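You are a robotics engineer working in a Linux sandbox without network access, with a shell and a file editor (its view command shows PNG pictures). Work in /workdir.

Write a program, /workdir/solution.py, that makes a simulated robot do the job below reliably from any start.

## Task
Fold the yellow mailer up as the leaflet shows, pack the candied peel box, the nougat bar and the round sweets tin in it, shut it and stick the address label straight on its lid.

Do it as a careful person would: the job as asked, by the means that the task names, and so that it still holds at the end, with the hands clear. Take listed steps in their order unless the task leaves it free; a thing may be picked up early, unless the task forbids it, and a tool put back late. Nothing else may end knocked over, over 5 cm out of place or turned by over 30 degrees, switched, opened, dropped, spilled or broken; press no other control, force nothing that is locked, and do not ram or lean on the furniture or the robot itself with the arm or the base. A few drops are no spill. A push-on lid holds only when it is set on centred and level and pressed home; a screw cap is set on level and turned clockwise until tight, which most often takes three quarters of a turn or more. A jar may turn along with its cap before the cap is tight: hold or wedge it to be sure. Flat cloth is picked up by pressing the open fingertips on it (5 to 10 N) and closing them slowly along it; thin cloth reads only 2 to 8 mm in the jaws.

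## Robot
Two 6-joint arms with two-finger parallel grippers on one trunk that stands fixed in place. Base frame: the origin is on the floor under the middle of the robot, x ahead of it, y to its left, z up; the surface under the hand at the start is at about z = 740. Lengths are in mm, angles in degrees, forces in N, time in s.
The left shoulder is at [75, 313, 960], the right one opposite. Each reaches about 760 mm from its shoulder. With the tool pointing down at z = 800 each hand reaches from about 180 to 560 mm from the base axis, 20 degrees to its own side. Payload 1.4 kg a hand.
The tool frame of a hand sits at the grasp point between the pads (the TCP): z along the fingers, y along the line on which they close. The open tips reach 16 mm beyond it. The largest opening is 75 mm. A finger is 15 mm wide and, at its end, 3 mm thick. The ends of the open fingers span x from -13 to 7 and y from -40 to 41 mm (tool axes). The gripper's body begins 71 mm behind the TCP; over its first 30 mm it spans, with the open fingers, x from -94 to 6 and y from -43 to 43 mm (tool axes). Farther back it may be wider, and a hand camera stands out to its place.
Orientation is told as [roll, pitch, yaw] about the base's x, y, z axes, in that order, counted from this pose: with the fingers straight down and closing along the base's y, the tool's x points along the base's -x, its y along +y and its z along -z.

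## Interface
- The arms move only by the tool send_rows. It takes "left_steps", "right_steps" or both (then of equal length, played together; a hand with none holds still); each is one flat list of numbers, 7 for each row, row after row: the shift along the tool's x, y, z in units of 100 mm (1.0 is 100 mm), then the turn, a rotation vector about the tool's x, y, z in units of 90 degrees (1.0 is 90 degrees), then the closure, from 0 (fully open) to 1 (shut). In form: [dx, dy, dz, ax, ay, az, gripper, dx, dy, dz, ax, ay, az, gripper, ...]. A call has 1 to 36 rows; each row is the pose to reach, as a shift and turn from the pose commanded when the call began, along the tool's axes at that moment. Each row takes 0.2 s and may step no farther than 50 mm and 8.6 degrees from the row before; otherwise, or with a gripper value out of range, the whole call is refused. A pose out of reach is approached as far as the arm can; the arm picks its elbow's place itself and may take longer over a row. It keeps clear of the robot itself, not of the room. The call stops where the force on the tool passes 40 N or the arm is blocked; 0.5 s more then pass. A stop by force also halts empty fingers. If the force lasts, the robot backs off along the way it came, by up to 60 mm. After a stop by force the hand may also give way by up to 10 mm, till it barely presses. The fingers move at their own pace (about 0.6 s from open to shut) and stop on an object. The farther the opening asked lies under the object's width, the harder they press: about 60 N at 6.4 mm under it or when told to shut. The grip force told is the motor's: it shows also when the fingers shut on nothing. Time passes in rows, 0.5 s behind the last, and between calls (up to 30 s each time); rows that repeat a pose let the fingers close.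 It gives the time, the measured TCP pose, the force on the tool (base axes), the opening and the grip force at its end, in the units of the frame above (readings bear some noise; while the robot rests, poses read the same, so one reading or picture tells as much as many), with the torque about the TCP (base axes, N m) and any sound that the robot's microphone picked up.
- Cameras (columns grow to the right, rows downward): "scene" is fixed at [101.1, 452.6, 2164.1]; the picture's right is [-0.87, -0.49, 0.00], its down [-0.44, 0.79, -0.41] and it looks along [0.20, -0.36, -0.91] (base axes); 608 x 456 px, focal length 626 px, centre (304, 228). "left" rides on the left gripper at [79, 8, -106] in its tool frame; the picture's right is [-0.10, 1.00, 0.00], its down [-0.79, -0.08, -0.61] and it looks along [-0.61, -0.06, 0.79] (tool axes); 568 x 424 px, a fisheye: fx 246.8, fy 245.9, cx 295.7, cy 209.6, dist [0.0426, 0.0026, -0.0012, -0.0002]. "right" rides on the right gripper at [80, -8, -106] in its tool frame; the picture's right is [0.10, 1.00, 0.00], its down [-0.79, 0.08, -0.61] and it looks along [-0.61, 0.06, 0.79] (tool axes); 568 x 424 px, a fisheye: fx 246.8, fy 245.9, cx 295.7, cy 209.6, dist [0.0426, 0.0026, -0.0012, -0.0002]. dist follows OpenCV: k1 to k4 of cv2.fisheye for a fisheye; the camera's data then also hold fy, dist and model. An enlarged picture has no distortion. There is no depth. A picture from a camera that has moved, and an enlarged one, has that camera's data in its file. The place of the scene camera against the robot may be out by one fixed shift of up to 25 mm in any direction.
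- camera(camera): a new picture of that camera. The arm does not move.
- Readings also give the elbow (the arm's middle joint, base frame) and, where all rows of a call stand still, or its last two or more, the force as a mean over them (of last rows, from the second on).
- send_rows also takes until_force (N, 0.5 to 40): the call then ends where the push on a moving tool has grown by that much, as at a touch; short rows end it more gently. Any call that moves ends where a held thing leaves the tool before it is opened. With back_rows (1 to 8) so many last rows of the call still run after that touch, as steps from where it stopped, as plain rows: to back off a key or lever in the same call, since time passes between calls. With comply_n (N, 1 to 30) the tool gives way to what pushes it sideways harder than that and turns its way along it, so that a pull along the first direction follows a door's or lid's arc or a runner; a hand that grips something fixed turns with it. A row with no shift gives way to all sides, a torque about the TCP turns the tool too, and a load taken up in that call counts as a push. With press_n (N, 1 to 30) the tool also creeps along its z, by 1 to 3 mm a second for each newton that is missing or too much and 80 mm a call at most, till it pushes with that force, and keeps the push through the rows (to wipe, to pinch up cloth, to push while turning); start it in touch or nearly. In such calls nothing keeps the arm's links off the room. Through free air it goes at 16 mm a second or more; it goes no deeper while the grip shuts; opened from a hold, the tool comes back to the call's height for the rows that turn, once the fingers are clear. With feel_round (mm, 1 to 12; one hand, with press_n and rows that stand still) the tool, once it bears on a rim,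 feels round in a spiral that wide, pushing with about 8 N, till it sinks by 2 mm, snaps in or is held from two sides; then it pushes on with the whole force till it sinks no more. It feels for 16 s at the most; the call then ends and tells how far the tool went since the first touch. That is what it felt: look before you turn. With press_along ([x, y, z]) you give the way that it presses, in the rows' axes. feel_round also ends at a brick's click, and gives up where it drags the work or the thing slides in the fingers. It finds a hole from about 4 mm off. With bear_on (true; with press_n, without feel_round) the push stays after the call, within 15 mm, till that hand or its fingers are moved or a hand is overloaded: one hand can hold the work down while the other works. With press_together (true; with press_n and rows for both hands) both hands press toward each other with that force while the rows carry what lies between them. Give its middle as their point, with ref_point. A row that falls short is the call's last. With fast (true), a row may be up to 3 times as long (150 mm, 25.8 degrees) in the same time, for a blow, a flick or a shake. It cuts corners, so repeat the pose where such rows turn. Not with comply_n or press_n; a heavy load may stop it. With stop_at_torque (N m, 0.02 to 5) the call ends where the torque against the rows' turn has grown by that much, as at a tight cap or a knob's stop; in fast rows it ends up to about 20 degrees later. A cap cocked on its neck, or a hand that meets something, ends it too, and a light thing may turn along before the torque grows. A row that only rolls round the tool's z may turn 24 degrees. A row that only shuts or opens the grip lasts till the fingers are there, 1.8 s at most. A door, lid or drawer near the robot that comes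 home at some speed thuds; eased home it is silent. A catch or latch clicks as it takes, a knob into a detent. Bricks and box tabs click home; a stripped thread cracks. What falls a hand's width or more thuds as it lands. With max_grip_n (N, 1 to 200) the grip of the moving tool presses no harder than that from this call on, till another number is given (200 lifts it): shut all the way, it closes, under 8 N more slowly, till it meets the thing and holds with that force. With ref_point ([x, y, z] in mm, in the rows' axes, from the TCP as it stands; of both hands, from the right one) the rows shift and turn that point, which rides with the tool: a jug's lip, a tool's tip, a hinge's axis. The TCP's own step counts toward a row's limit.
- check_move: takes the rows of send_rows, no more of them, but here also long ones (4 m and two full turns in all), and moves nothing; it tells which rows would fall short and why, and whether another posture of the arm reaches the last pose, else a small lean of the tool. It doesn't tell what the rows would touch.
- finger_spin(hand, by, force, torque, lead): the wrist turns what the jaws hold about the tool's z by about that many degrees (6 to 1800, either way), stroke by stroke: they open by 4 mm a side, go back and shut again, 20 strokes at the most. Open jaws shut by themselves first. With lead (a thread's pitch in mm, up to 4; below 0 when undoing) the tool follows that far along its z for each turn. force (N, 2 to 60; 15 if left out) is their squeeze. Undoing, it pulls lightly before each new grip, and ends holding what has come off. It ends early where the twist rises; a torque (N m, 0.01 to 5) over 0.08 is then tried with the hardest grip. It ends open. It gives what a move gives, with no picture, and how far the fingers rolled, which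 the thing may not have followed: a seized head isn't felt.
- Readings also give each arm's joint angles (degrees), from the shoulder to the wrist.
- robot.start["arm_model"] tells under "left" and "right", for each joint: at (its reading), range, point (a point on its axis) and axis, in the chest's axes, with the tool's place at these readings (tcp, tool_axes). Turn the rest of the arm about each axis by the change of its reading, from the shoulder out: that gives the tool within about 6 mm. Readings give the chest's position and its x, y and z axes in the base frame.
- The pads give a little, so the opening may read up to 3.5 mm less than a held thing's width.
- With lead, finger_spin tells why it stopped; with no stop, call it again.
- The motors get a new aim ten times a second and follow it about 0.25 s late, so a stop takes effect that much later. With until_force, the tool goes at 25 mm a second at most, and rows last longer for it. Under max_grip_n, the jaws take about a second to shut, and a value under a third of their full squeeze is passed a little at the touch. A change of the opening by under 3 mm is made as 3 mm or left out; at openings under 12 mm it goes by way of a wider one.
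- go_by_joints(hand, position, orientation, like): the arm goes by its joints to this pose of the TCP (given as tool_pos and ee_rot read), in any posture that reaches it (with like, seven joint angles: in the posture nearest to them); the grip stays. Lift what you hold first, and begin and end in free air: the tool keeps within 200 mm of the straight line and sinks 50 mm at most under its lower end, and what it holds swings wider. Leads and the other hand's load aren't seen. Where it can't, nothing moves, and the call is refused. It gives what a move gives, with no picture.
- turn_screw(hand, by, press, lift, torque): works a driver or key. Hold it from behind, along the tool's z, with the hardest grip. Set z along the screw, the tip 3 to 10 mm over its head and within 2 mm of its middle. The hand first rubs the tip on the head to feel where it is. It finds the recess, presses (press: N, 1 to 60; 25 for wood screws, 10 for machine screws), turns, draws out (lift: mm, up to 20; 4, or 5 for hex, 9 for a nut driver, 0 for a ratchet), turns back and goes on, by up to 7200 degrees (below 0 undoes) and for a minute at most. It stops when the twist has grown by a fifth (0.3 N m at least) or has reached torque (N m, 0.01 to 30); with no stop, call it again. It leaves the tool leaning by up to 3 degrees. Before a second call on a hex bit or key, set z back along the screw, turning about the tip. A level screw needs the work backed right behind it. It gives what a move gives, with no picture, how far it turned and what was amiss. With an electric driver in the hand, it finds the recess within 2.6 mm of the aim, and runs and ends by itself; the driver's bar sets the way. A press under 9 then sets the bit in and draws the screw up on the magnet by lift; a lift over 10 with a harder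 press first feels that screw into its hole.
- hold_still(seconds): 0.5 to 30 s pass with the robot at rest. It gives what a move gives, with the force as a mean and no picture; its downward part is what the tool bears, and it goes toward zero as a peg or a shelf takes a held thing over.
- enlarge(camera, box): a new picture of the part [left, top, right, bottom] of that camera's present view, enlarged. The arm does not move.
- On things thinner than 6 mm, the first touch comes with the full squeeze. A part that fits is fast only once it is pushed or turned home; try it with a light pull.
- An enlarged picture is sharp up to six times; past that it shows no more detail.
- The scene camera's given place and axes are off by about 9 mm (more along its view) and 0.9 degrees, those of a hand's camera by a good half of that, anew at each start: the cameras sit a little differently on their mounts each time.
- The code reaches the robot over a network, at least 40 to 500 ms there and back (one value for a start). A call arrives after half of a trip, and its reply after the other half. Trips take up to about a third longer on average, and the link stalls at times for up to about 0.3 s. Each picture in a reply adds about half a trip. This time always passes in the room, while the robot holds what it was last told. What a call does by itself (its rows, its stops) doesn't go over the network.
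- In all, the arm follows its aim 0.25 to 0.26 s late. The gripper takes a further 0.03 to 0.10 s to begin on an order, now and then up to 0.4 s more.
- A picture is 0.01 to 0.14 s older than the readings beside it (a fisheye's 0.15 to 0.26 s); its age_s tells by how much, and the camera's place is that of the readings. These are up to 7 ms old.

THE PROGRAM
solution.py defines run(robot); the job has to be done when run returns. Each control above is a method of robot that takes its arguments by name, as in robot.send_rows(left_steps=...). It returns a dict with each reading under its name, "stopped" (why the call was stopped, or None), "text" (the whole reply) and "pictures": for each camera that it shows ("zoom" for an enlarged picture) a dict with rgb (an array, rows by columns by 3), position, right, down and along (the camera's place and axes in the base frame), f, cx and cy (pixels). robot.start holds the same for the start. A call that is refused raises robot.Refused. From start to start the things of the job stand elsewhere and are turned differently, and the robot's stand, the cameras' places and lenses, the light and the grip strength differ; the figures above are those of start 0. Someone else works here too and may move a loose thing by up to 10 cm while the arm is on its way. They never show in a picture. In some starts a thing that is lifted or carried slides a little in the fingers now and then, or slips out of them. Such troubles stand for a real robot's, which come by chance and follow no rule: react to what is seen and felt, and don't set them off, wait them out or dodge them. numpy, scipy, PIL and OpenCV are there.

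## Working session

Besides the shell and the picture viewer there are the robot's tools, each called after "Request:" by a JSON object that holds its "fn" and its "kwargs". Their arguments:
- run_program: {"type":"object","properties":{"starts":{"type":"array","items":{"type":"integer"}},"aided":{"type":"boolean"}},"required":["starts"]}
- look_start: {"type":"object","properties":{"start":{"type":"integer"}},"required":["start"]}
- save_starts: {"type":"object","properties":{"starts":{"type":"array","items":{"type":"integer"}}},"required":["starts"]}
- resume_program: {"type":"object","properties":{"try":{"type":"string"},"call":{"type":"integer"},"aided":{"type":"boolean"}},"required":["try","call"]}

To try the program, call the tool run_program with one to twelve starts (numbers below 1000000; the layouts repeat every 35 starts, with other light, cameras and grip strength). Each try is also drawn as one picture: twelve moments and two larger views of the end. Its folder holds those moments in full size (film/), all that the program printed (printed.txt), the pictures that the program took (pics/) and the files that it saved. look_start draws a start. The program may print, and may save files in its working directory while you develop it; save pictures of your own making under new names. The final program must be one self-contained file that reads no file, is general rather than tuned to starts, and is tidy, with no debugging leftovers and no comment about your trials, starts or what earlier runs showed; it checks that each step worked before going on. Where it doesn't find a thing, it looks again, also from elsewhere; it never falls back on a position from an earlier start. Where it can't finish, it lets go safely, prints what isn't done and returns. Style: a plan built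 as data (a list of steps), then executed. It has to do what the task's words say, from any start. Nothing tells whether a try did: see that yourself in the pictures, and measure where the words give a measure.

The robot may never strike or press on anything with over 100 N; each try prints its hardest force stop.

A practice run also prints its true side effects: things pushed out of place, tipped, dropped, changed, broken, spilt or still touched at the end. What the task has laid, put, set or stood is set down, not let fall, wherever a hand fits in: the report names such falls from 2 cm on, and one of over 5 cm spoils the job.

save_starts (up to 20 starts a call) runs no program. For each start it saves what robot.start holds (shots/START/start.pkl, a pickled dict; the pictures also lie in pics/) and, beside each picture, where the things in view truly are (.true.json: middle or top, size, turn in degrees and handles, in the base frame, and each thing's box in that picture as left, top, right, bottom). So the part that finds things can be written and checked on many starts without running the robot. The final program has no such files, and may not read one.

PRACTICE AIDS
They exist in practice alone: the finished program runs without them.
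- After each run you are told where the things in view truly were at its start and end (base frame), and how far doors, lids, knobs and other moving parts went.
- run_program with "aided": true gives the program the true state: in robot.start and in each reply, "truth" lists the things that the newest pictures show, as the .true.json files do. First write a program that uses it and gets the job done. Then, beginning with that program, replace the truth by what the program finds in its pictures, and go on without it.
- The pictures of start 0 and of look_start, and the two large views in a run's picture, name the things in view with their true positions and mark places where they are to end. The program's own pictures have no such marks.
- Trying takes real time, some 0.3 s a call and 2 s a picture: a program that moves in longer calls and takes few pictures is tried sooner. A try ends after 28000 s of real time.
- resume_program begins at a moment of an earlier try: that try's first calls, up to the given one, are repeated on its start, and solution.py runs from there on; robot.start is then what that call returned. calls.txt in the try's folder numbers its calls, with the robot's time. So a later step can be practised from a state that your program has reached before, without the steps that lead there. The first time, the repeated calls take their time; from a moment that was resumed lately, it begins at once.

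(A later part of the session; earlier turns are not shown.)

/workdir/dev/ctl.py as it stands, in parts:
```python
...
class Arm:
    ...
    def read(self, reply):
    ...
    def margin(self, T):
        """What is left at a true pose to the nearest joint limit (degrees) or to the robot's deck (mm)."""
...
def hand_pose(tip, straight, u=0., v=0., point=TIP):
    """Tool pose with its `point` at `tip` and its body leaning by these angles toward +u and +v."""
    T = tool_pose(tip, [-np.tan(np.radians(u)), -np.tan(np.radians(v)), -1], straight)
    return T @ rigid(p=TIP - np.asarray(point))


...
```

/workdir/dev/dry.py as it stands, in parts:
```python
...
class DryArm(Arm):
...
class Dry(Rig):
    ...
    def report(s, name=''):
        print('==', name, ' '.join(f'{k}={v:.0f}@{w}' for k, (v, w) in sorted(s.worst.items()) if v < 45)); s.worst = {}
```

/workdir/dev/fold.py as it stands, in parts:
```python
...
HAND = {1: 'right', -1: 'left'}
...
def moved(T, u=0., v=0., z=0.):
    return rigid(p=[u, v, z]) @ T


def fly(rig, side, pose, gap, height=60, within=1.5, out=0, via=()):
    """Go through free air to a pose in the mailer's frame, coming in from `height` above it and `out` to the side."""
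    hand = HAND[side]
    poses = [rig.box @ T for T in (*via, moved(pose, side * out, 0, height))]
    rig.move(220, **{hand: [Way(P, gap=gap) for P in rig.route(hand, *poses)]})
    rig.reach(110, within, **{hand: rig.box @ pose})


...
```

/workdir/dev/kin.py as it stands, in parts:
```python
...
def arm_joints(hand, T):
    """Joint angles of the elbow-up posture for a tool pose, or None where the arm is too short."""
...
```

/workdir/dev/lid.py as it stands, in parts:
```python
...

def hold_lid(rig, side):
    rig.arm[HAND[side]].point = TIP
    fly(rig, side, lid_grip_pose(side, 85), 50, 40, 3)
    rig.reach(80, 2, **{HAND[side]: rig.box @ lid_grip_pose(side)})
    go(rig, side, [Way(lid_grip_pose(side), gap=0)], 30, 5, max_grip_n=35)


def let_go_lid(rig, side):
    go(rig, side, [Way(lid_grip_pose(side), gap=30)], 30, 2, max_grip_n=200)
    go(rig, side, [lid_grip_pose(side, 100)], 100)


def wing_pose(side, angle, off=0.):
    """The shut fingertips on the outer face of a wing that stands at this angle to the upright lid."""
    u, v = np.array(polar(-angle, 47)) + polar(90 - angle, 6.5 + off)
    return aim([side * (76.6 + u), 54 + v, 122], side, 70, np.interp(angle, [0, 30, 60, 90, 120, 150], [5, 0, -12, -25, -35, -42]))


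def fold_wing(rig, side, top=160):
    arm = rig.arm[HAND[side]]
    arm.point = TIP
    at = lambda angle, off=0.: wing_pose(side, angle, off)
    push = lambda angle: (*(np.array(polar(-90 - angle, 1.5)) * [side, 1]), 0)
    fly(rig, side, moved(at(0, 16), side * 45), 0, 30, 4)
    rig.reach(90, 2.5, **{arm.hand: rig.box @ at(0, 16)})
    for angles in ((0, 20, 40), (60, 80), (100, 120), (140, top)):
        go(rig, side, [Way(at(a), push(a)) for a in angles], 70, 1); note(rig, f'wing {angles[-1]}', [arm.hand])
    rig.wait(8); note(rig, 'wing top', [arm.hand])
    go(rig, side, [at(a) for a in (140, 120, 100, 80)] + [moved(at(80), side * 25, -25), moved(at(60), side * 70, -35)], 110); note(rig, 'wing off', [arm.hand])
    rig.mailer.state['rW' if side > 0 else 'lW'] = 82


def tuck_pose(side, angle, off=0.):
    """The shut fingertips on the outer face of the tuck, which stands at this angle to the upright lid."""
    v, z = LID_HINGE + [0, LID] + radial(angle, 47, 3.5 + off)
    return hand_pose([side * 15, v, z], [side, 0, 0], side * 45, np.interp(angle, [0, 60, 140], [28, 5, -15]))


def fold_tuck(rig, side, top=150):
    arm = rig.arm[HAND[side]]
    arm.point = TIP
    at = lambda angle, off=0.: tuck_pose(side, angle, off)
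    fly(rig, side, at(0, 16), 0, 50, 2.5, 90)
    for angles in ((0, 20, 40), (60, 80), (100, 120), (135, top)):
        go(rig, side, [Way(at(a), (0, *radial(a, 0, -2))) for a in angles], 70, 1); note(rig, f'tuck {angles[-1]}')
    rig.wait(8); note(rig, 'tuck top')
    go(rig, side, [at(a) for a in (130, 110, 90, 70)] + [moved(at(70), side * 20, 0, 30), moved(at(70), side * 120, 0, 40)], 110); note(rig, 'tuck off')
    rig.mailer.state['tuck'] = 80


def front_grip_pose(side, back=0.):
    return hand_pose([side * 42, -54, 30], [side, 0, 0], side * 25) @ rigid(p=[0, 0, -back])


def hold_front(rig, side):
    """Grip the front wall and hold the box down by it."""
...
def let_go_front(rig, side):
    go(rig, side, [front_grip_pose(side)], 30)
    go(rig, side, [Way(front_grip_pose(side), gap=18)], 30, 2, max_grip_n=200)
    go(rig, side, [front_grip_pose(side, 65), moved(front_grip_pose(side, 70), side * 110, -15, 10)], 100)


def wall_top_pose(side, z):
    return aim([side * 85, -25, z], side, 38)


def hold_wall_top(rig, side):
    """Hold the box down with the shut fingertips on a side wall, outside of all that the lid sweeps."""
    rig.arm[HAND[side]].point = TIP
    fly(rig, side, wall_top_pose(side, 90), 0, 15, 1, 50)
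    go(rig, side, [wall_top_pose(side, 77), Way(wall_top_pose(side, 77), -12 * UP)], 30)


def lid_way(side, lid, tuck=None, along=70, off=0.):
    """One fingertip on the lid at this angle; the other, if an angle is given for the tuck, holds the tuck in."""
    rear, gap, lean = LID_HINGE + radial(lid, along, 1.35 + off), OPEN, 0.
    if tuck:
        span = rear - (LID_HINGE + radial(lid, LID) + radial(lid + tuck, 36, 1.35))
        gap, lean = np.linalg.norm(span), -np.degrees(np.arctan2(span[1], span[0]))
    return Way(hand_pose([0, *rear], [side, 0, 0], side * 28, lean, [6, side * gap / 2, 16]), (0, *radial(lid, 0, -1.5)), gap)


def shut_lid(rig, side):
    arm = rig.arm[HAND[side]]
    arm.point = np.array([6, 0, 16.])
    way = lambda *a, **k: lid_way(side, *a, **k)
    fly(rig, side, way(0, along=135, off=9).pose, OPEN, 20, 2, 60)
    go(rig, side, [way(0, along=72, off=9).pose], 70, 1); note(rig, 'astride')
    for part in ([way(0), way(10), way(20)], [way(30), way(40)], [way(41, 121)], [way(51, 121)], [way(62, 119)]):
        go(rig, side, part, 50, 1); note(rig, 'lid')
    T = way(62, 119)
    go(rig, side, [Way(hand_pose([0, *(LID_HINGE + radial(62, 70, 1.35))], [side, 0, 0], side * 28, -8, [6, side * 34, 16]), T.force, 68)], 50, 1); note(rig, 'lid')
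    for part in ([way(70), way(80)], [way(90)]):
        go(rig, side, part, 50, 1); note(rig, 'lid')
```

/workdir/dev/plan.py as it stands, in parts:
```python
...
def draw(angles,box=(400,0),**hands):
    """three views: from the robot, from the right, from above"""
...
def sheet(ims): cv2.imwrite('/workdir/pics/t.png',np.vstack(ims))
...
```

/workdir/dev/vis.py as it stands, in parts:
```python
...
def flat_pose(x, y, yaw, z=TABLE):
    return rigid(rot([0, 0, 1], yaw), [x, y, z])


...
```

```bash
cd /workdir; cat dev/dry.py dev/plan.py dev/show.py dev/offl.py dev/stats.py
```

```text
"""Dev only: plays the step functions on ideal arms and tells clearances."""
import sys, inspect
from plan import arm_pts, arms_dist, deck_dist, panel_dist
from mailer import *
import harness
harness.log = lambda *a: None
harness.note = harness.snap = harness.seen = harness.save = lambda *a, **k: None
class DryArm(Arm):
    def __init__(s, hand):
        s.hand = hand; s.offset = np.zeros(6); s.flex = np.zeros(6); s.play = 0; s.slack = 0; s.heading = np.zeros(6)
        s.goal, s.force, s.gap, s.point = park_pose(hand), np.zeros(3), OPEN, TIP; s.q = arm_joints(hand, s.goal); s.width = OPEN
class Dry(Rig):
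    def __init__(s, x, y, yaw=-90, quiet=False, near=6, **angles):
        s.arm = {h: DryArm(h) for h in HANDS}; s.box = flat_pose(x, y, yaw); s.mailer = Mailer(s.box); s.mailer.state.update(angles)
        s.quiet, s.near, s.worst, s.blocks, s.heard, s.follow = quiet, near, {}, {}, [], None
        s.reply = {'text': '', 'stopped': None}; s.time = 0; s.clicks = 0
    def wait(s, seconds): s.time += seconds; s.clicks += 2
    def trim(s, *a): pass
    def reach(s, speed=150., within=1.5, **paths): s.move(speed, 2, **paths)
    def play(s, rows, settle, options):
        where = [f'{f.function}:{f.lineno}' for f in inspect.stack(0)[1:7] if f.function not in ('move', 'reach', 'go', 'fly', '<module>')][0]
        n = len(next(iter(rows.values()))); hits = {}; low = {}; s.time += 0.2 * (n + settle) + 1
        frames = s.mailer.frames(s.mailer.state)
        for k in range(n):
            pts = {}
            for h, arm in s.arm.items():
                if h in rows: arm.goal, arm.force, arm.gap = rows[h][k]; arm.width = arm.gap
                q = arm_joints(h, arm.goal)
                if q is None: print(where, h, 'OUT OF REACH'); continue
                arm.q = q; pts[h] = arm_pts(h, arm.goal, arm.gap)
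                if h in rows:
                    low['m' + h[0]] = min(low.get('m' + h[0], 99), arm.margin(arm.goal))
                    for name, (T, half) in s.blocks.items():
                        low[name] = min(low.get(name, 999), np.linalg.norm(np.maximum(np.abs(apply(inv(T), pts[h])) - half, 0), axis=1).min())
                    far = np.linalg.norm(pts[h] - arm.tip, axis=1) > arm.gap / 2 + 25
                    low['table'] = min(low.get('table', 999), pts[h][far, 2].min() - TABLE)
                    if not s.quiet:
                        X = pts[h][np.linalg.norm(pts[h] - s.box[:3, 3], axis=1) < 340]
                        for name, T in frames.items():
                            if len(X):
                                d = panel_dist(T, PANELS[name][3], X); i = d.argmin()
                                if d[i] < s.near:
                                    old = hits.get((h[0], name), (99, k, k, 0))
                                    hits[h[0], name] = (min(old[0], d[i]), old[1], k, apply(inv(arm.goal), X[i])[2] if d[i] < old[0] else old[3])
            if len(pts) == 2: low['arms'] = min(low.get('arms', 999), arms_dist(pts['left'][::2], pts['right'][::2])[0])
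        for key, v in low.items():
            if v < s.worst.get(key, (999,))[0]: s.worst[key] = (v, where)
        if hits: print(where, ' '.join(f'{h}-{name}:{d:.0f}[{a}-{b}/{n}]z{z:.0f}' for (h, name), (d, a, b, z) in hits.items()))
    def report(s, name=''):
        print('==', name, ' '.join(f'{k}={v:.0f}@{w}' for k, (v, w) in sorted(s.worst.items()) if v < 45)); s.worst = {}
"""Dev only: articulated mailer, clearances of hand poses (given in the mailer's frame), drawings."""
from geo import *
import pickle
np.set_printoptions(suppress=True,precision=1,linewidth=200)
def panels(a):
    """a: dict of hinge angles -> {name: (T, polygon)}; polygon in flat coordinates, T takes flat (u,v,z) to the folded frame."""
    def hinge(p,axis,ang):
        R=rot(axis,ang); p=np.array([*p,1.5]); return rigid(R,p-R@p)
    g=lambda k:a.get(k,0); out={}
    rect=lambda u0,u1,v0,v1:np.array([(u0,v0),(u1,v0),(u1,v1),(u0,v1)],float)
    out['base']=(np.eye(4),rect(-88.3,88.3,-54,54))
    F=hinge((0,-54),(-1,0,0),g('F')); Bk=hinge((0,54),(1,0,0),g('B')); L=Bk@hinge((0,127),(1,0,0),g('lid'))
    out['F']=(F,rect(-84.9,84.9,-126.3,-54)); out['B']=(Bk,rect(-84.9,84.9,54,126.8)); out['lid']=(L,rect(-76.6,76.6,127,229.6))
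    out['tuck']=(L@hinge((0,229.6),(1,0,0),g('tuck')),np.array([(-71.8,229.6),(71.8,229.6),(71.8,274),(65.5,290.5),(49,296),(-49,296),(-65.5,290.5),(-71.8,274)]))
    ear=np.array([(84.9,56.5),(130.5,56.5),(134.4,60.5),(134.4,108.5),(109.5,122.8),(84.9,124.5)])
    wing=np.array([(76.6,129),(88,130.5),(99,135),(110,142),(125,156),(140,173),(140,201.5),(76.6,223.5)])
    for s,n in ((1,'r'),(-1,'l')):
        ax=(0,-s,0); m=np.array([s,1])
        out[n+'fe']=(F@hinge((s*84.9,0),ax,g(n+'fe')),ear*[s,-1]); out[n+'be']=(Bk@hinge((s*84.9,0),ax,g(n+'be')),ear*m)
        out[n+'W']=(L@hinge((s*76.6,0),ax,g(n+'W')),wing*m)
        O=hinge((s*88.3,0),ax,g(n+'O')); T=O@hinge((s*161.3,0),ax,g(n+'T')); I=T@hinge((s*168.2,0),ax,g(n+'I'))
        out[n+'O']=(O,rect(88.3,161.3,-54.8,54.8)*m); out[n+'T']=(T,rect(161.3,168.2,-51,51)*m); out[n+'I']=(I,np.array([(168.2,-51),(238,-48),(238,48),(168.2,51)])*m)
    return out
def panel_dist(T,poly,X):
    """distance of points to a panel (3 thick)"""
    Y=apply(inv(T),X); P=Y[:,:2]; d=np.full(len(P),1e9); sg=[]
    for a,b in zip(poly,np.roll(poly,-1,0)):
        e=b-a; t=np.clip((P-a)@e/(e@e),0,1); d=np.minimum(d,np.linalg.norm(P-a-t[:,None]*e,axis=1)); sg.append(e[0]*(P-a)[:,1]-e[1]*(P-a)[:,0])
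    sg=np.array(sg); d[(sg>=0).all(0)|(sg<=0).all(0)]=0
    return np.hypot(d,np.abs(Y[:,2]-1.5))-1.5
class Fake(Arm):
    def __init__(s,hand):
        s.hand=hand; s.offset=np.zeros(6); s.flex=np.zeros(6); s.play=0; s.slack=0; s.heading=np.zeros(6)
def ordered(hand,T,F):
    q=arm_joints(hand,T); P,A,_=arm_frames(hand,q)
    return arm_frames(hand,q+np.sum(np.cross(apply(T,TIP)-P,F)*A,1)*1e-3/STIFFNESS)[2]
BOXES=[(312,138),(340,60),(339,13),(364,-58),(426,-100),(444,-46),(435,34),(391,70)]
def check(name,boxes=BOXES,angles=None,near=12,**hands):
    """hands: left=(T, width, force) in the mailer's frame"""
    rows=[]
    for b in boxes:
        B=flat_pose(b[0],b[1],b[2] if len(b)>2 else -90); pts={}; cmd={}; r={}
        for h,(T,w,*f) in hands.items():
            W=B@T; r['m'+h[0]]=Fake(h).margin(W)
            if r['m'+h[0]]<-50: continue
            pts[h]=arm_pts(h,W,w); r['deck'+h[0]]=deck_dist(pts[h]).min(); r['q3'+h[0]]=-arm_joints(h,W)[2]
            C=ordered(h,W,B[:3,:3]@np.array(f[0],float)) if f else W
            cmd[h]=arm_pts(h,C,w) if arm_joints(h,C) is not None else pts[h]
        if len(pts)==2: r['arms']=arms_dist(*pts.values())[0]; r['cmd']=arms_dist(*cmd.values())[0]
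        rows.append(r)
    keys=sorted({k for r in rows for k in r})
    s=name+': '+' '.join(f"{k}={min(r.get(k,99) for r in rows):.0f}@{int(np.argmin([r.get(k,99) for r in rows]))}" for k in keys)
    for h,(T,w,*f) in hands.items():
        X=apply(T,gripper_pts(h,w)); body=X[np.linalg.norm(X-apply(T,TIP),axis=1)>w/2+20]
        s+=f' | {h[0]} low={X[:,2].min():.0f},{body[:,2].min():.0f}'
        if angles is not None:
            for n,(P,poly) in panels(angles).items():
                d=panel_dist(P,poly,X)
                if d.min()<near and n!='base': s+=f' {n}:{d.min():.0f}({apply(inv(T),X[d.argmin()])[2]:.0f})'
    print(s)
def draw(angles,box=(400,0),**hands):
    """three views: from the robot, from the right, from above"""
    ims=[]; B=flat_pose(*box,-90)
    for ax,lo,hi in (((0,2),(-300,-10),(300,290)),((1,2),(-240,-10),(200,290)),((0,1),(-300,-160),(300,140))):
        im=np.full((hi[1]-lo[1],hi[0]-lo[0],3),255,np.uint8)
        px=lambda X:np.c_[X[:,ax[0]]-lo[0],hi[1]-X[:,ax[1]]].astype(int)
        for (h,(T,w,*f)),col in zip(hands.items(),((200,120,60),(60,60,220))):
            X=apply(inv(B),arm_pts(h,B@T,w)) if arm_joints(h,B@T) is not None else apply(T,gripper_pts(h,w))
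            for p in px(X): cv2.circle(im,tuple(map(int,p)),0,col,-1)
        for n,(P,poly) in panels(angles).items():
            cv2.polylines(im,[px(apply(P,np.c_[poly,np.full(len(poly),1.5)]))],True,(0,130,0),1)
        ims.append(im)
    return np.hstack(ims)
def sheet(ims): cv2.imwrite('/workdir/pics/t.png',np.vstack(ims))
def finger(T0,w,toward):
    """tool point of the fingertip that lies toward this direction"""
    return np.array([0,np.sign(T0[:3,1]@np.array(toward,float))*w/2,16])
import sys,glob,cv2,numpy as np
d=sorted(glob.glob('/workdir/runs/'+(sys.argv[1] if len(sys.argv)>1 and sys.argv[1]!='-' else '')+'*'))[-1]
cols=int(sys.argv[2]) if len(sys.argv)>2 else 3
fs=sorted(glob.glob(d+'/snap_*.png'))
if len(sys.argv)>3: fs=eval('fs['+sys.argv[3]+']')
tiles=[]
for f in fs:
    im=cv2.imread(f); n=round(im.shape[1]/610)
    tiles+= [cv2.resize(t,(608,456)) for t in np.array_split(im,n,1)]
if tiles:
    tiles+= [0*tiles[0]]*(-len(tiles)%cols)
    im=np.vstack([np.hstack(tiles[i:i+cols]) for i in range(0,len(tiles),cols)])
    k=min(1,1600/im.shape[1],1400/im.shape[0]); cv2.imwrite('/workdir/pics/t.png',cv2.resize(im,None,fx=k,fy=k,interpolation=cv2.INTER_AREA))
print(d,len(fs))
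"""Dev only: pictures of a run as Views."""
import json, pickle, glob
from PIL import Image
from mailer import *
def load_view(png):
    d=json.load(open(png[:-4]+'.json')); d['rgb']=np.array(Image.open(png).convert('RGB')); return View(d)
def load_rig(run,n): return pickle.load(open(glob.glob(f'/workdir/runs/{run}*/state_{n}.pkl')[0],'rb'))
import sys,json,glob,pickle; sys.path.insert(0,'/workdir/dev')
from mailer import *
np.set_printoptions(suppress=True,precision=0,linewidth=200)
def truth(s):
    T={}
    for f in sorted(glob.glob(f'/workdir/shots/{s}/pics/*.true.json')):
        d=json.load(open(f)); d=d if isinstance(d,list) else d.get('things',d)
        for t in d: T.setdefault(t['name'],t)
    return T
```

View /workdir/pics/leaf.png

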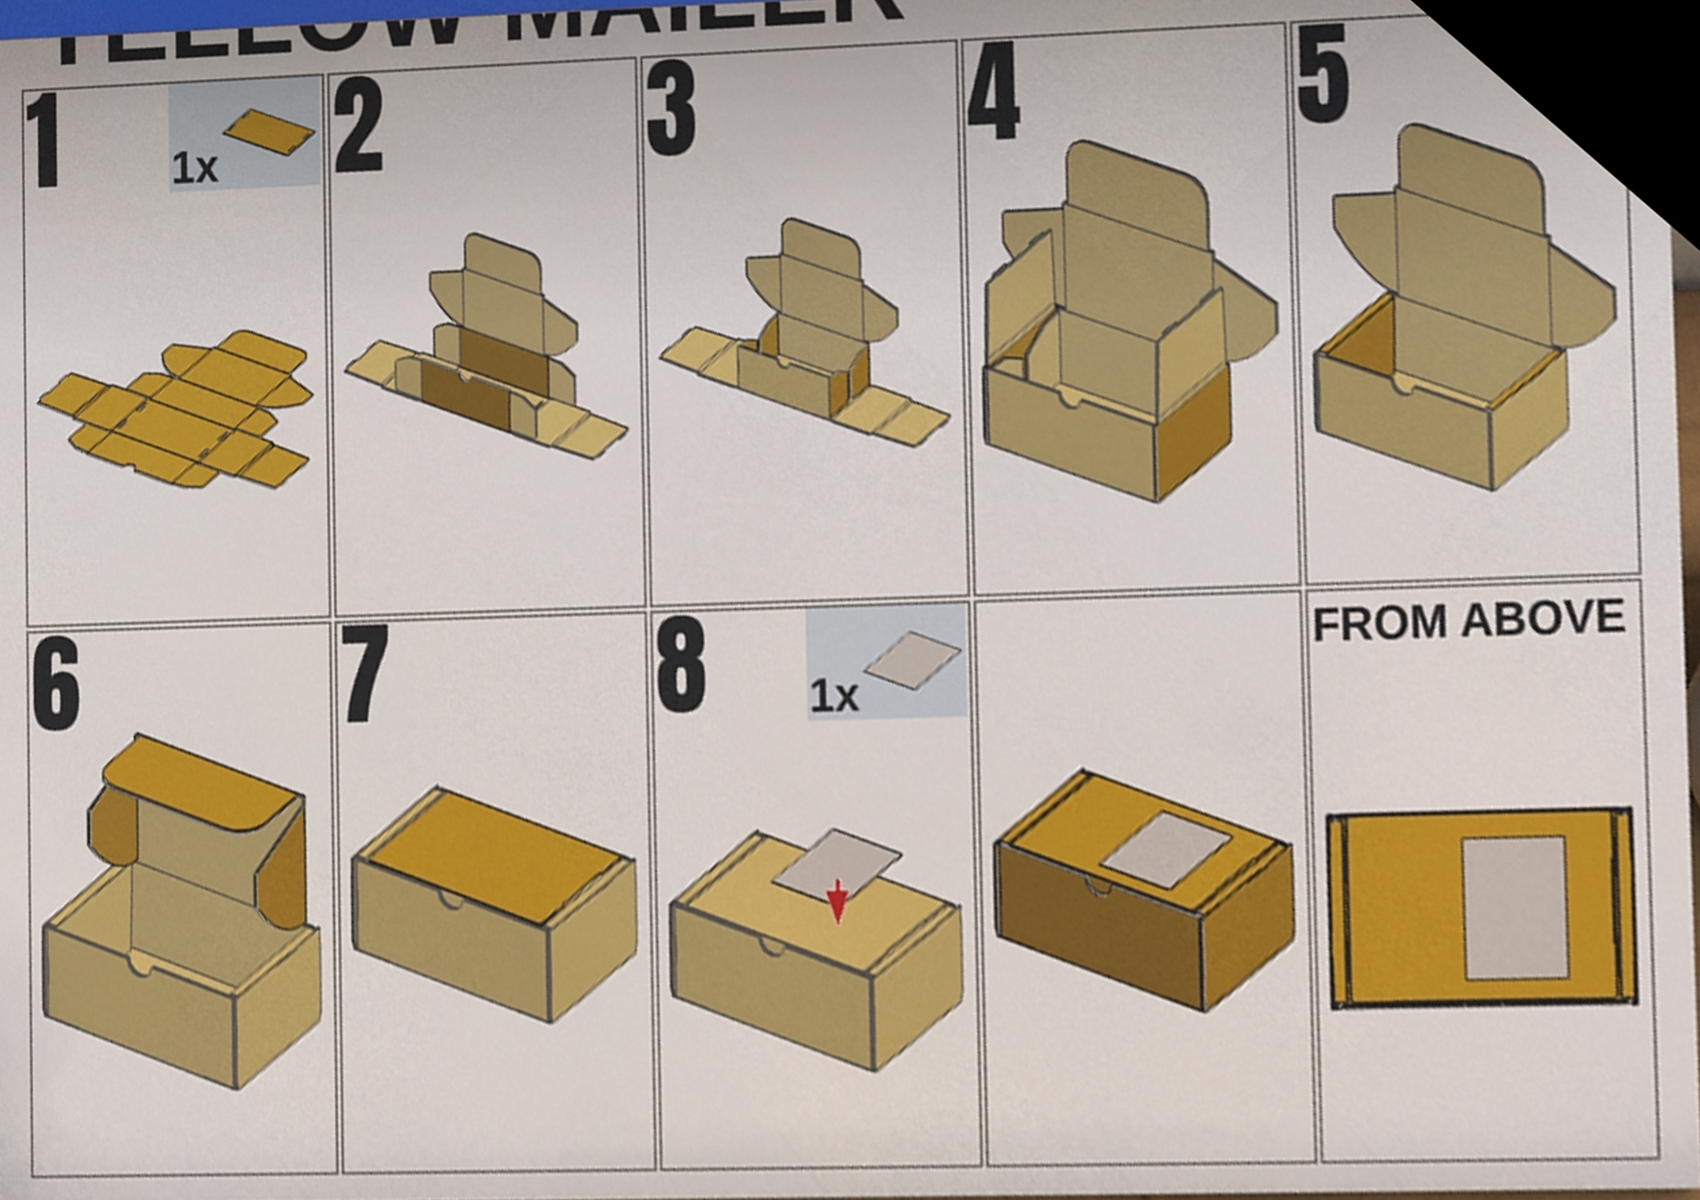

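```bash
cd /workdir/dev; cat > /tmp/m.py <<'E'
import sys; sys.path.insert(0,'/workdir/dev')
from dry import *
from lid import *
def M(side,T,boxes=((400,14),(385,14),(385,30),(400,0))):
    out=[]
    for x,y in boxes:
        W=flat_pose(x,y,-90)@T; q=arm_joints(HAND[side],W); out.append(f'{DryArm(HAND[side]).margin(W):.0f}')
    return ','.join(out)+' q='+str(None if q is None else q.round())
for side in (1,-1):
  for lean in (70,60,50):
    for az in (0,-8,-15):
        print(side,lean,az,M(side,aim([side*165,76,125],side,lean,az)),'|',M(side,aim([side*124,60,122],side,lean,az)))
print('tuck')
for lean in (50,60,70,80):
    for az in (10,0,-10):
        print(lean,az,M(1,aim([20,74,224],1,lean,az)),'|',M(1,aim([110,74,230],1,lean,az)))
E
python3 /tmp/m.py
```

```text
1 70 0 18,18,18,18 q=[ -5.  58.  68.  65.  20. -13.] | 18,18,19,18 q=[ 1. 51. 83. 44. 20.  2.]
1 70 -8 18,18,19,18 q=[-5. 48. 89. 36. 20.  8.] | 20,20,21,19 q=[  0.  43. 101.  16.  21.  22.]
1 70 -15 21,21,22,20 q=[ -6.  41. 103.  12.  22.  25.] | 24,24,26,23 q=[ -0.  38. 112.  -6.  25.  38.]
1 60 0 28,28,28,27 q=[-3. 53. 71. 61. 30. -6.] | 28,28,29,28 q=[ 2. 47. 83. 46. 30.  5.]
1 60 -8 29,29,29,28 q=[-4. 45. 87. 41. 30.  9.] | 30,30,31,29 q=[ 2. 40. 97. 27. 31. 19.]
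1 60 -15 30,30,31,30 q=[-4. 39. 99. 24. 32. 21.] | 33,33,34,32 q=[  2.  35. 107.  11.  34.  31.]
1 50 0 31,34,37,29 q=[-1. 49. 72. 59. 40. -1.] | 38,38,39,38 q=[ 5. 44. 82. 48. 40.  7.]
1 50 -8 39,39,39,38 q=[-1. 42. 85. 45. 40. 10.] | 40,40,41,40 q=[ 4. 38. 93. 35. 42. 19.]
1 50 -15 40,40,41,40 q=[-2. 37. 94. 33. 42. 20.] | 42,42,43,42 q=[  4.  33. 102.  23.  44.  28.]
-1 70 0 17,19,13,18 q=[ -5.  58.  68.  65.  20. -13.] | 18,18,18,18 q=[ 1. 51. 83. 44. 20.  2.]
-1 70 -8 18,18,18,18 q=[-5. 48. 89. 36. 20.  8.] | 19,19,18,19 q=[  0.  43. 101.  16.  21.  22.]
-1 70 -15 19,19,19,20 q=[ -6.  41. 103.  12.  22.  25.] | 22,22,20,23 q=[ -0.  38. 112.  -6.  25.  38.]
-1 60 0 24,26,22,27 q=[-3. 53. 71. 61. 30. -6.] | 28,28,28,28 q=[ 2. 47. 83. 46. 30.  5.]
-1 60 -8 28,28,28,28 q=[-4. 45. 87. 41. 30.  9.] | 29,29,28,29 q=[ 2. 40. 97. 27. 31. 19.]
-1 60 -15 29,29,29,30 q=[-4. 39. 99. 24. 32. 21.] | 31,31,30,32 q=[  2.  35. 107.  11.  34.  31.]
-1 50 0 26,29,26,29 q=[-1. 49. 72. 59. 40. -1.] | 37,38,37,38 q=[ 5. 44. 82. 48. 40.  7.]
-1 50 -8 38,38,38,38 q=[-1. 42. 85. 45. 40. 10.] | 39,39,39,40 q=[ 4. 38. 93. 35. 42. 19.]
-1 50 -15 39,39,39,40 q=[-2. 37. 94. 33. 42. 20.] | 41,41,40,42 q=[  4.  33. 102.  23.  44.  28.]
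tuck
50 10 6,15,16,6 q=[17. 60. 29. 82. 41. 11.] | -4,3,5,-6 q=[ 7. 59. 30. 94. 40. -4.]
50 0 32,36,37,31 q=[17. 44. 60. 57. 43. 25.] | 20,23,26,18 q=[ 6. 43. 60. 70. 40. 10.]
50 -10 46,46,47,45 q=[17. 34. 77. 40. 47. 39.] | 38,40,42,36 q=[ 6. 32. 77. 52. 43. 24.]
60 10 18,24,27,16 q=[15. 56. 43. 72. 30. 10.] | -3,3,7,-7 q=[  5.  60.  34.  95.  30. -10.]
60 0 32,32,33,31 q=[15. 41. 71. 44. 33. 28.] | 27,29,29,23 q=[ 4. 43. 66. 65. 30.  8.]
60 -10 37,38,39,36 q=[15. 32. 88. 24. 38. 43.] | 31,31,32,31 q=[ 4. 31. 85. 41. 33. 26.]
70 10 19,19,19,18 q=[14. 55. 51. 63. 20. 11.] | -7,-0,6,-13 q=[  3.  65.  31. 101.  21. -19.]
70 0 23,23,24,22 q=[13. 40. 81. 27. 24. 35.] | 18,18,19,18 q=[ 2. 44. 71. 59. 20.  7.]
70 -10 30,30,32,29 q=[14. 31. 98.  3. 31. 52.] | 22,22,23,21 q=[ 2. 31. 94. 26. 23. 31.]
80 10 9,9,10,8 q=[13. 54. 61. 50. 10. 16.] | -99,-17,-5,-99 q=None
80 0 15,16,17,14 q=[12. 40. 92. -3. 16. 52.] | 8,8,9,8 q=[ 1. 45. 75. 52. 10.  7.]
80 -10 24,25,27,23 q=[ 13.  34. 107. -26.  25.  67.] | 14,14,16,13 q=[  1.  31. 104.  -2.  15.  48.]
```

```bash
cd /workdir/dev; python3 - <<'E'
import re
s=open('lid.py').read()
s=s.replace("return aim([side * (76.6 + u), 54 + v, 122], side, 70, np.interp(angle, [0, 30, 60, 90, 120, 150], [5, 0, -12, -25, -35, -42]))",
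"return aim([side * (76.6 + u), 54 + v, 122], side, np.interp(angle, [30, 90], [60, 70]), np.interp(angle, [0, 30, 60, 90, 120, 150], [-3, -3, -12, -25, -33, -38]))")
s=s.replace("fly(rig, side, moved(at(0, 16), side * 45), 0, 30, 4)","fly(rig, side, moved(at(0, 16), side * 40), 0, 10, 4, 20)")
s=s.replace("np.interp(angle, [0, 60, 140], [28, 5, -15]))","np.interp(angle, [0, 40, 60, 140], [0, 6, 5, -15]))")
s=s.replace("fly(rig, side, at(0, 16), 0, 50, 2.5, 90)","fly(rig, side, at(0, 18), 0, 5, 2.5, 85)")
s=s.replace("return hand_pose([side * 42, -54, 30], [side, 0, 0], side * 25)","return hand_pose([side * 36, -54, 34], [side, 0, 0], side * 25, -3)")
s=s.replace("fly(rig, side, way(0, along=135, off=9).pose, OPEN, 20, 2, 60)","fly(rig, side, way(0, along=125, off=9).pose, OPEN, 0, 2, 40)")
open('lid.py','w').write(s)
E
cat > /tmp/d.py <<'E'
import sys; sys.path.insert(0,'/workdir/dev')
from dry import *
from lid import *
full=dict(F=90,B=90,lO=90,lT=90,lI=90,rO=90,rT=90,rI=90,lfe=90,lbe=90,rfe=90,rbe=90)
for x,y in ((403,14),(385,20)):
    r=Dry(x,y,near=4,quiet=x<400,**full)
    hold_lid(r,-1); r.report('hold_lid')
    fold_wing(r,1); r.report('wing')
    fold_tuck(r,1); r.report('tuck')
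    hold_front(r,1); r.report('front')
    let_go_lid(r,-1); r.report('letgo')
    fold_wing(r,-1); r.report('wing')
    let_go_front(r,1); hold_wall_top(r,1); r.report('top')
    shut_lid(r,-1); r.report('shut')
E
python3 /tmp/d.py
```

```text
hold_lid:21 l-lW:2[5-5/6]z-60
hold_lid:22 l-lW:-1[0-2/3]z4 l-lid:-1[2-2/3]z16
== hold_lid ml=14@hold_lid:21
fold_wing:44 r-rW:-1[0-3/4]z4
fold_wing:44 r-rW:-1[0-1/4]z-14
fold_wing:44 r-rW:-1[0-2/3]z-47
fold_wing:46 r-rW:2[0-0/8]z-44
== wing mr=14@fold_wing:41
fold_tuck:62 r-tuck:-1[0-2/4]z10
fold_tuck:62 r-tuck:-1[1-1/2]z-64
== tuck mr=22@fold_tuck:64
hold_front:77 r-F:-1[0-0/1]z-11
hold_front:78 r-F:-1[0-1/2]z-11
== front mr=26@hold_front:75
let_go_lid:26 l-lW:2[0-1/2]z-60
== letgo ml=14@let_go_lid:26
fold_wing:44 l-lW:-1[0-3/4]z4
fold_wing:44 l-lW:-1[0-1/4]z-14
fold_wing:44 l-lW:-1[0-2/3]z-47
fold_wing:46 l-lW:2[0-0/8]z-44
== wing arms=43@fold_wing:44 ml=15@fold_wing:44
let_go_front:82 r-F:-1[0-1/2]z-11
hold_wall_top:95 r-rO:0[1-5/6]z16 r-rT:-0[1-5/6]z16 r-rI:3[2-5/6]z16
== top mr=32@let_go_front:84
shut_lid:111 l-lid:3[12-13/19]z16 l-lW:3[12-12/19]z16
shut_lid:111 left OUT OF REACH
shut_lid:111 left OUT OF REACH
shut_lid:112 left OUT OF REACH
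shut_lid:112 l-lid:-1[2-3/4]z-17 l-tuck:-1[2-3/4]z-17
shut_lid:114 l-lid:-1[0-0/4]z4 l-tuck:-1[0-3/4]z-23
shut_lid:114 l-tuck:-1[0-2/3]z-23
shut_lid:114 l-tuck:-1[0-4/5]z-41 l-lid:-1[2-3/5]z13
shut_lid:114 l-tuck:-1[0-3/4]z-38
shut_lid:114 l-tuck:-1[0-3/4]z-35
shut_lid:116 l-tuck:-1[0-8/9]z-26 l-lid:-1[5-8/9]z-17
shut_lid:118 l-lid:-1[0-3/4]z-64 l-tuck:-1[0-3/4]z-60
shut_lid:118 l-lid:-0[0-1/2]z-60 l-tuck:-1[0-1/2]z-60 l-B:4[1-1/2]z16
== shut arms=45@shut_lid:118 ml=5@shut_lid:111
== hold_lid ml=14@hold_lid:20
== wing mr=12@fold_wing:44
== tuck mr=25@fold_tuck:64
== front mr=28@hold_front:75
== letgo ml=15@let_go_lid:26
== wing arms=43@fold_wing:44 ml=10@fold_wing:44
== top mr=28@let_go_front:84
== shut arms=45@shut_lid:118 ml=9@shut_lid:111
```

```bash
cd /workdir/dev; sed -i 's/side \* 28, lean, \[6, side \* gap/side * 40, lean, [6, side * gap/; s/\[side, 0, 0\], side \* 28, -8, \[6/[side, 0, 0], side * 40, -8, [6/; s/along=125, off=9).pose, OPEN, 0, 2, 40/along=120, off=9).pose, OPEN, 0, 2, 90/' lid.py; python3 /tmp/d.py | grep -A12 '== top'
```

```text
== top mr=32@let_go_front:84
shut_lid:112 l-lid:-1[2-3/4]z-20 l-tuck:-1[2-3/4]z-20
shut_lid:114 l-lid:-1[0-0/4]z4 l-tuck:-1[0-3/4]z-5
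shut_lid:114 l-tuck:-1[0-2/3]z-47
shut_lid:114 l-tuck:-1[0-4/5]z-60 l-lid:-1[2-3/5]z-35
shut_lid:114 l-tuck:-1[0-3/4]z-47
shut_lid:114 l-tuck:-1[0-3/4]z-41
shut_lid:116 l-tuck:-1[0-8/9]z-53 l-lid:-1[5-8/9]z-11
shut_lid:118 l-lid:-1[0-3/4]z-68 l-tuck:-1[0-3/4]z-68
shut_lid:118 l-lid:-0[0-1/2]z-60 l-tuck:-1[0-1/2]z-60 l-B:4[1-1/2]z16
== shut ml=19@shut_lid:111
== hold_lid ml=14@hold_lid:20
== wing mr=12@fold_wing:44
--
== top mr=28@let_go_front:84
== shut ml=23@shut_lid:111
```

```bash
cd /workdir/dev; sed -i 's/side \* 40, lean, \[6, side \* gap/side * 30, lean, [6, -side * gap/; s/side \* 40, -8, \[6, side \* 34/side * 30, -8, [6, -side * 34/; s/along=120, off=9).pose, OPEN, 0, 2, 90/along=128, off=9).pose, OPEN, 0, 2, 90/' lid.py; python3 /tmp/d.py | grep -A12 '== top'
cat > /tmp/d2.py <<'E'
import sys; sys.path.insert(0,'/workdir/dev')
from dry import *
from plan import *
from lid import *
full=dict(F=90,B=90,lO=90,lT=90,lI=90,rO=90,rT=90,rI=90,lfe=90,lbe=90,rfe=90,rbe=90,lW=85,rW=85)
ims=[]
for a,t,w in ((0,80,lid_way(-1,0)),(41,121,lid_way(-1,41,121)),(62,119,lid_way(-1,62,119)),(90,92,lid_way(-1,90))):
    ims.append(draw({**full,'lid':a,'tuck':t},left=(w.pose,w.gap),right=(wall_top_pose(1,77),0)))
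    print(a,w.gap)
sheet(ims)
E
python3 /tmp/d2.py
```

```text
== top mr=32@let_go_front:84
shut_lid:112 l-tuck:-1[0-3/4]z4
shut_lid:114 l-lid:-1[0-2/4]z-11 l-tuck:-1[0-3/4]z-29
shut_lid:114 l-tuck:-1[0-2/3]z-11
shut_lid:114 l-tuck:-1[0-4/5]z-50
shut_lid:114 l-tuck:-1[0-3/4]z-41
shut_lid:114 l-tuck:-1[0-1/4]z-53
shut_lid:116 l-tuck:-1[2-8/9]z-44
shut_lid:118 l-tuck:-1[0-3/4]z-47
shut_lid:118 l-tuck:-1[0-1/2]z-68
== shut ml=24@shut_lid:111
== hold_lid ml=14@hold_lid:20
== wing mr=12@fold_wing:44
--
== top mr=28@let_go_front:84
== shut ml=24@shut_lid:111
0 75.0
41 36.25119959105095
62 37.25887884222973
90 75.0
```

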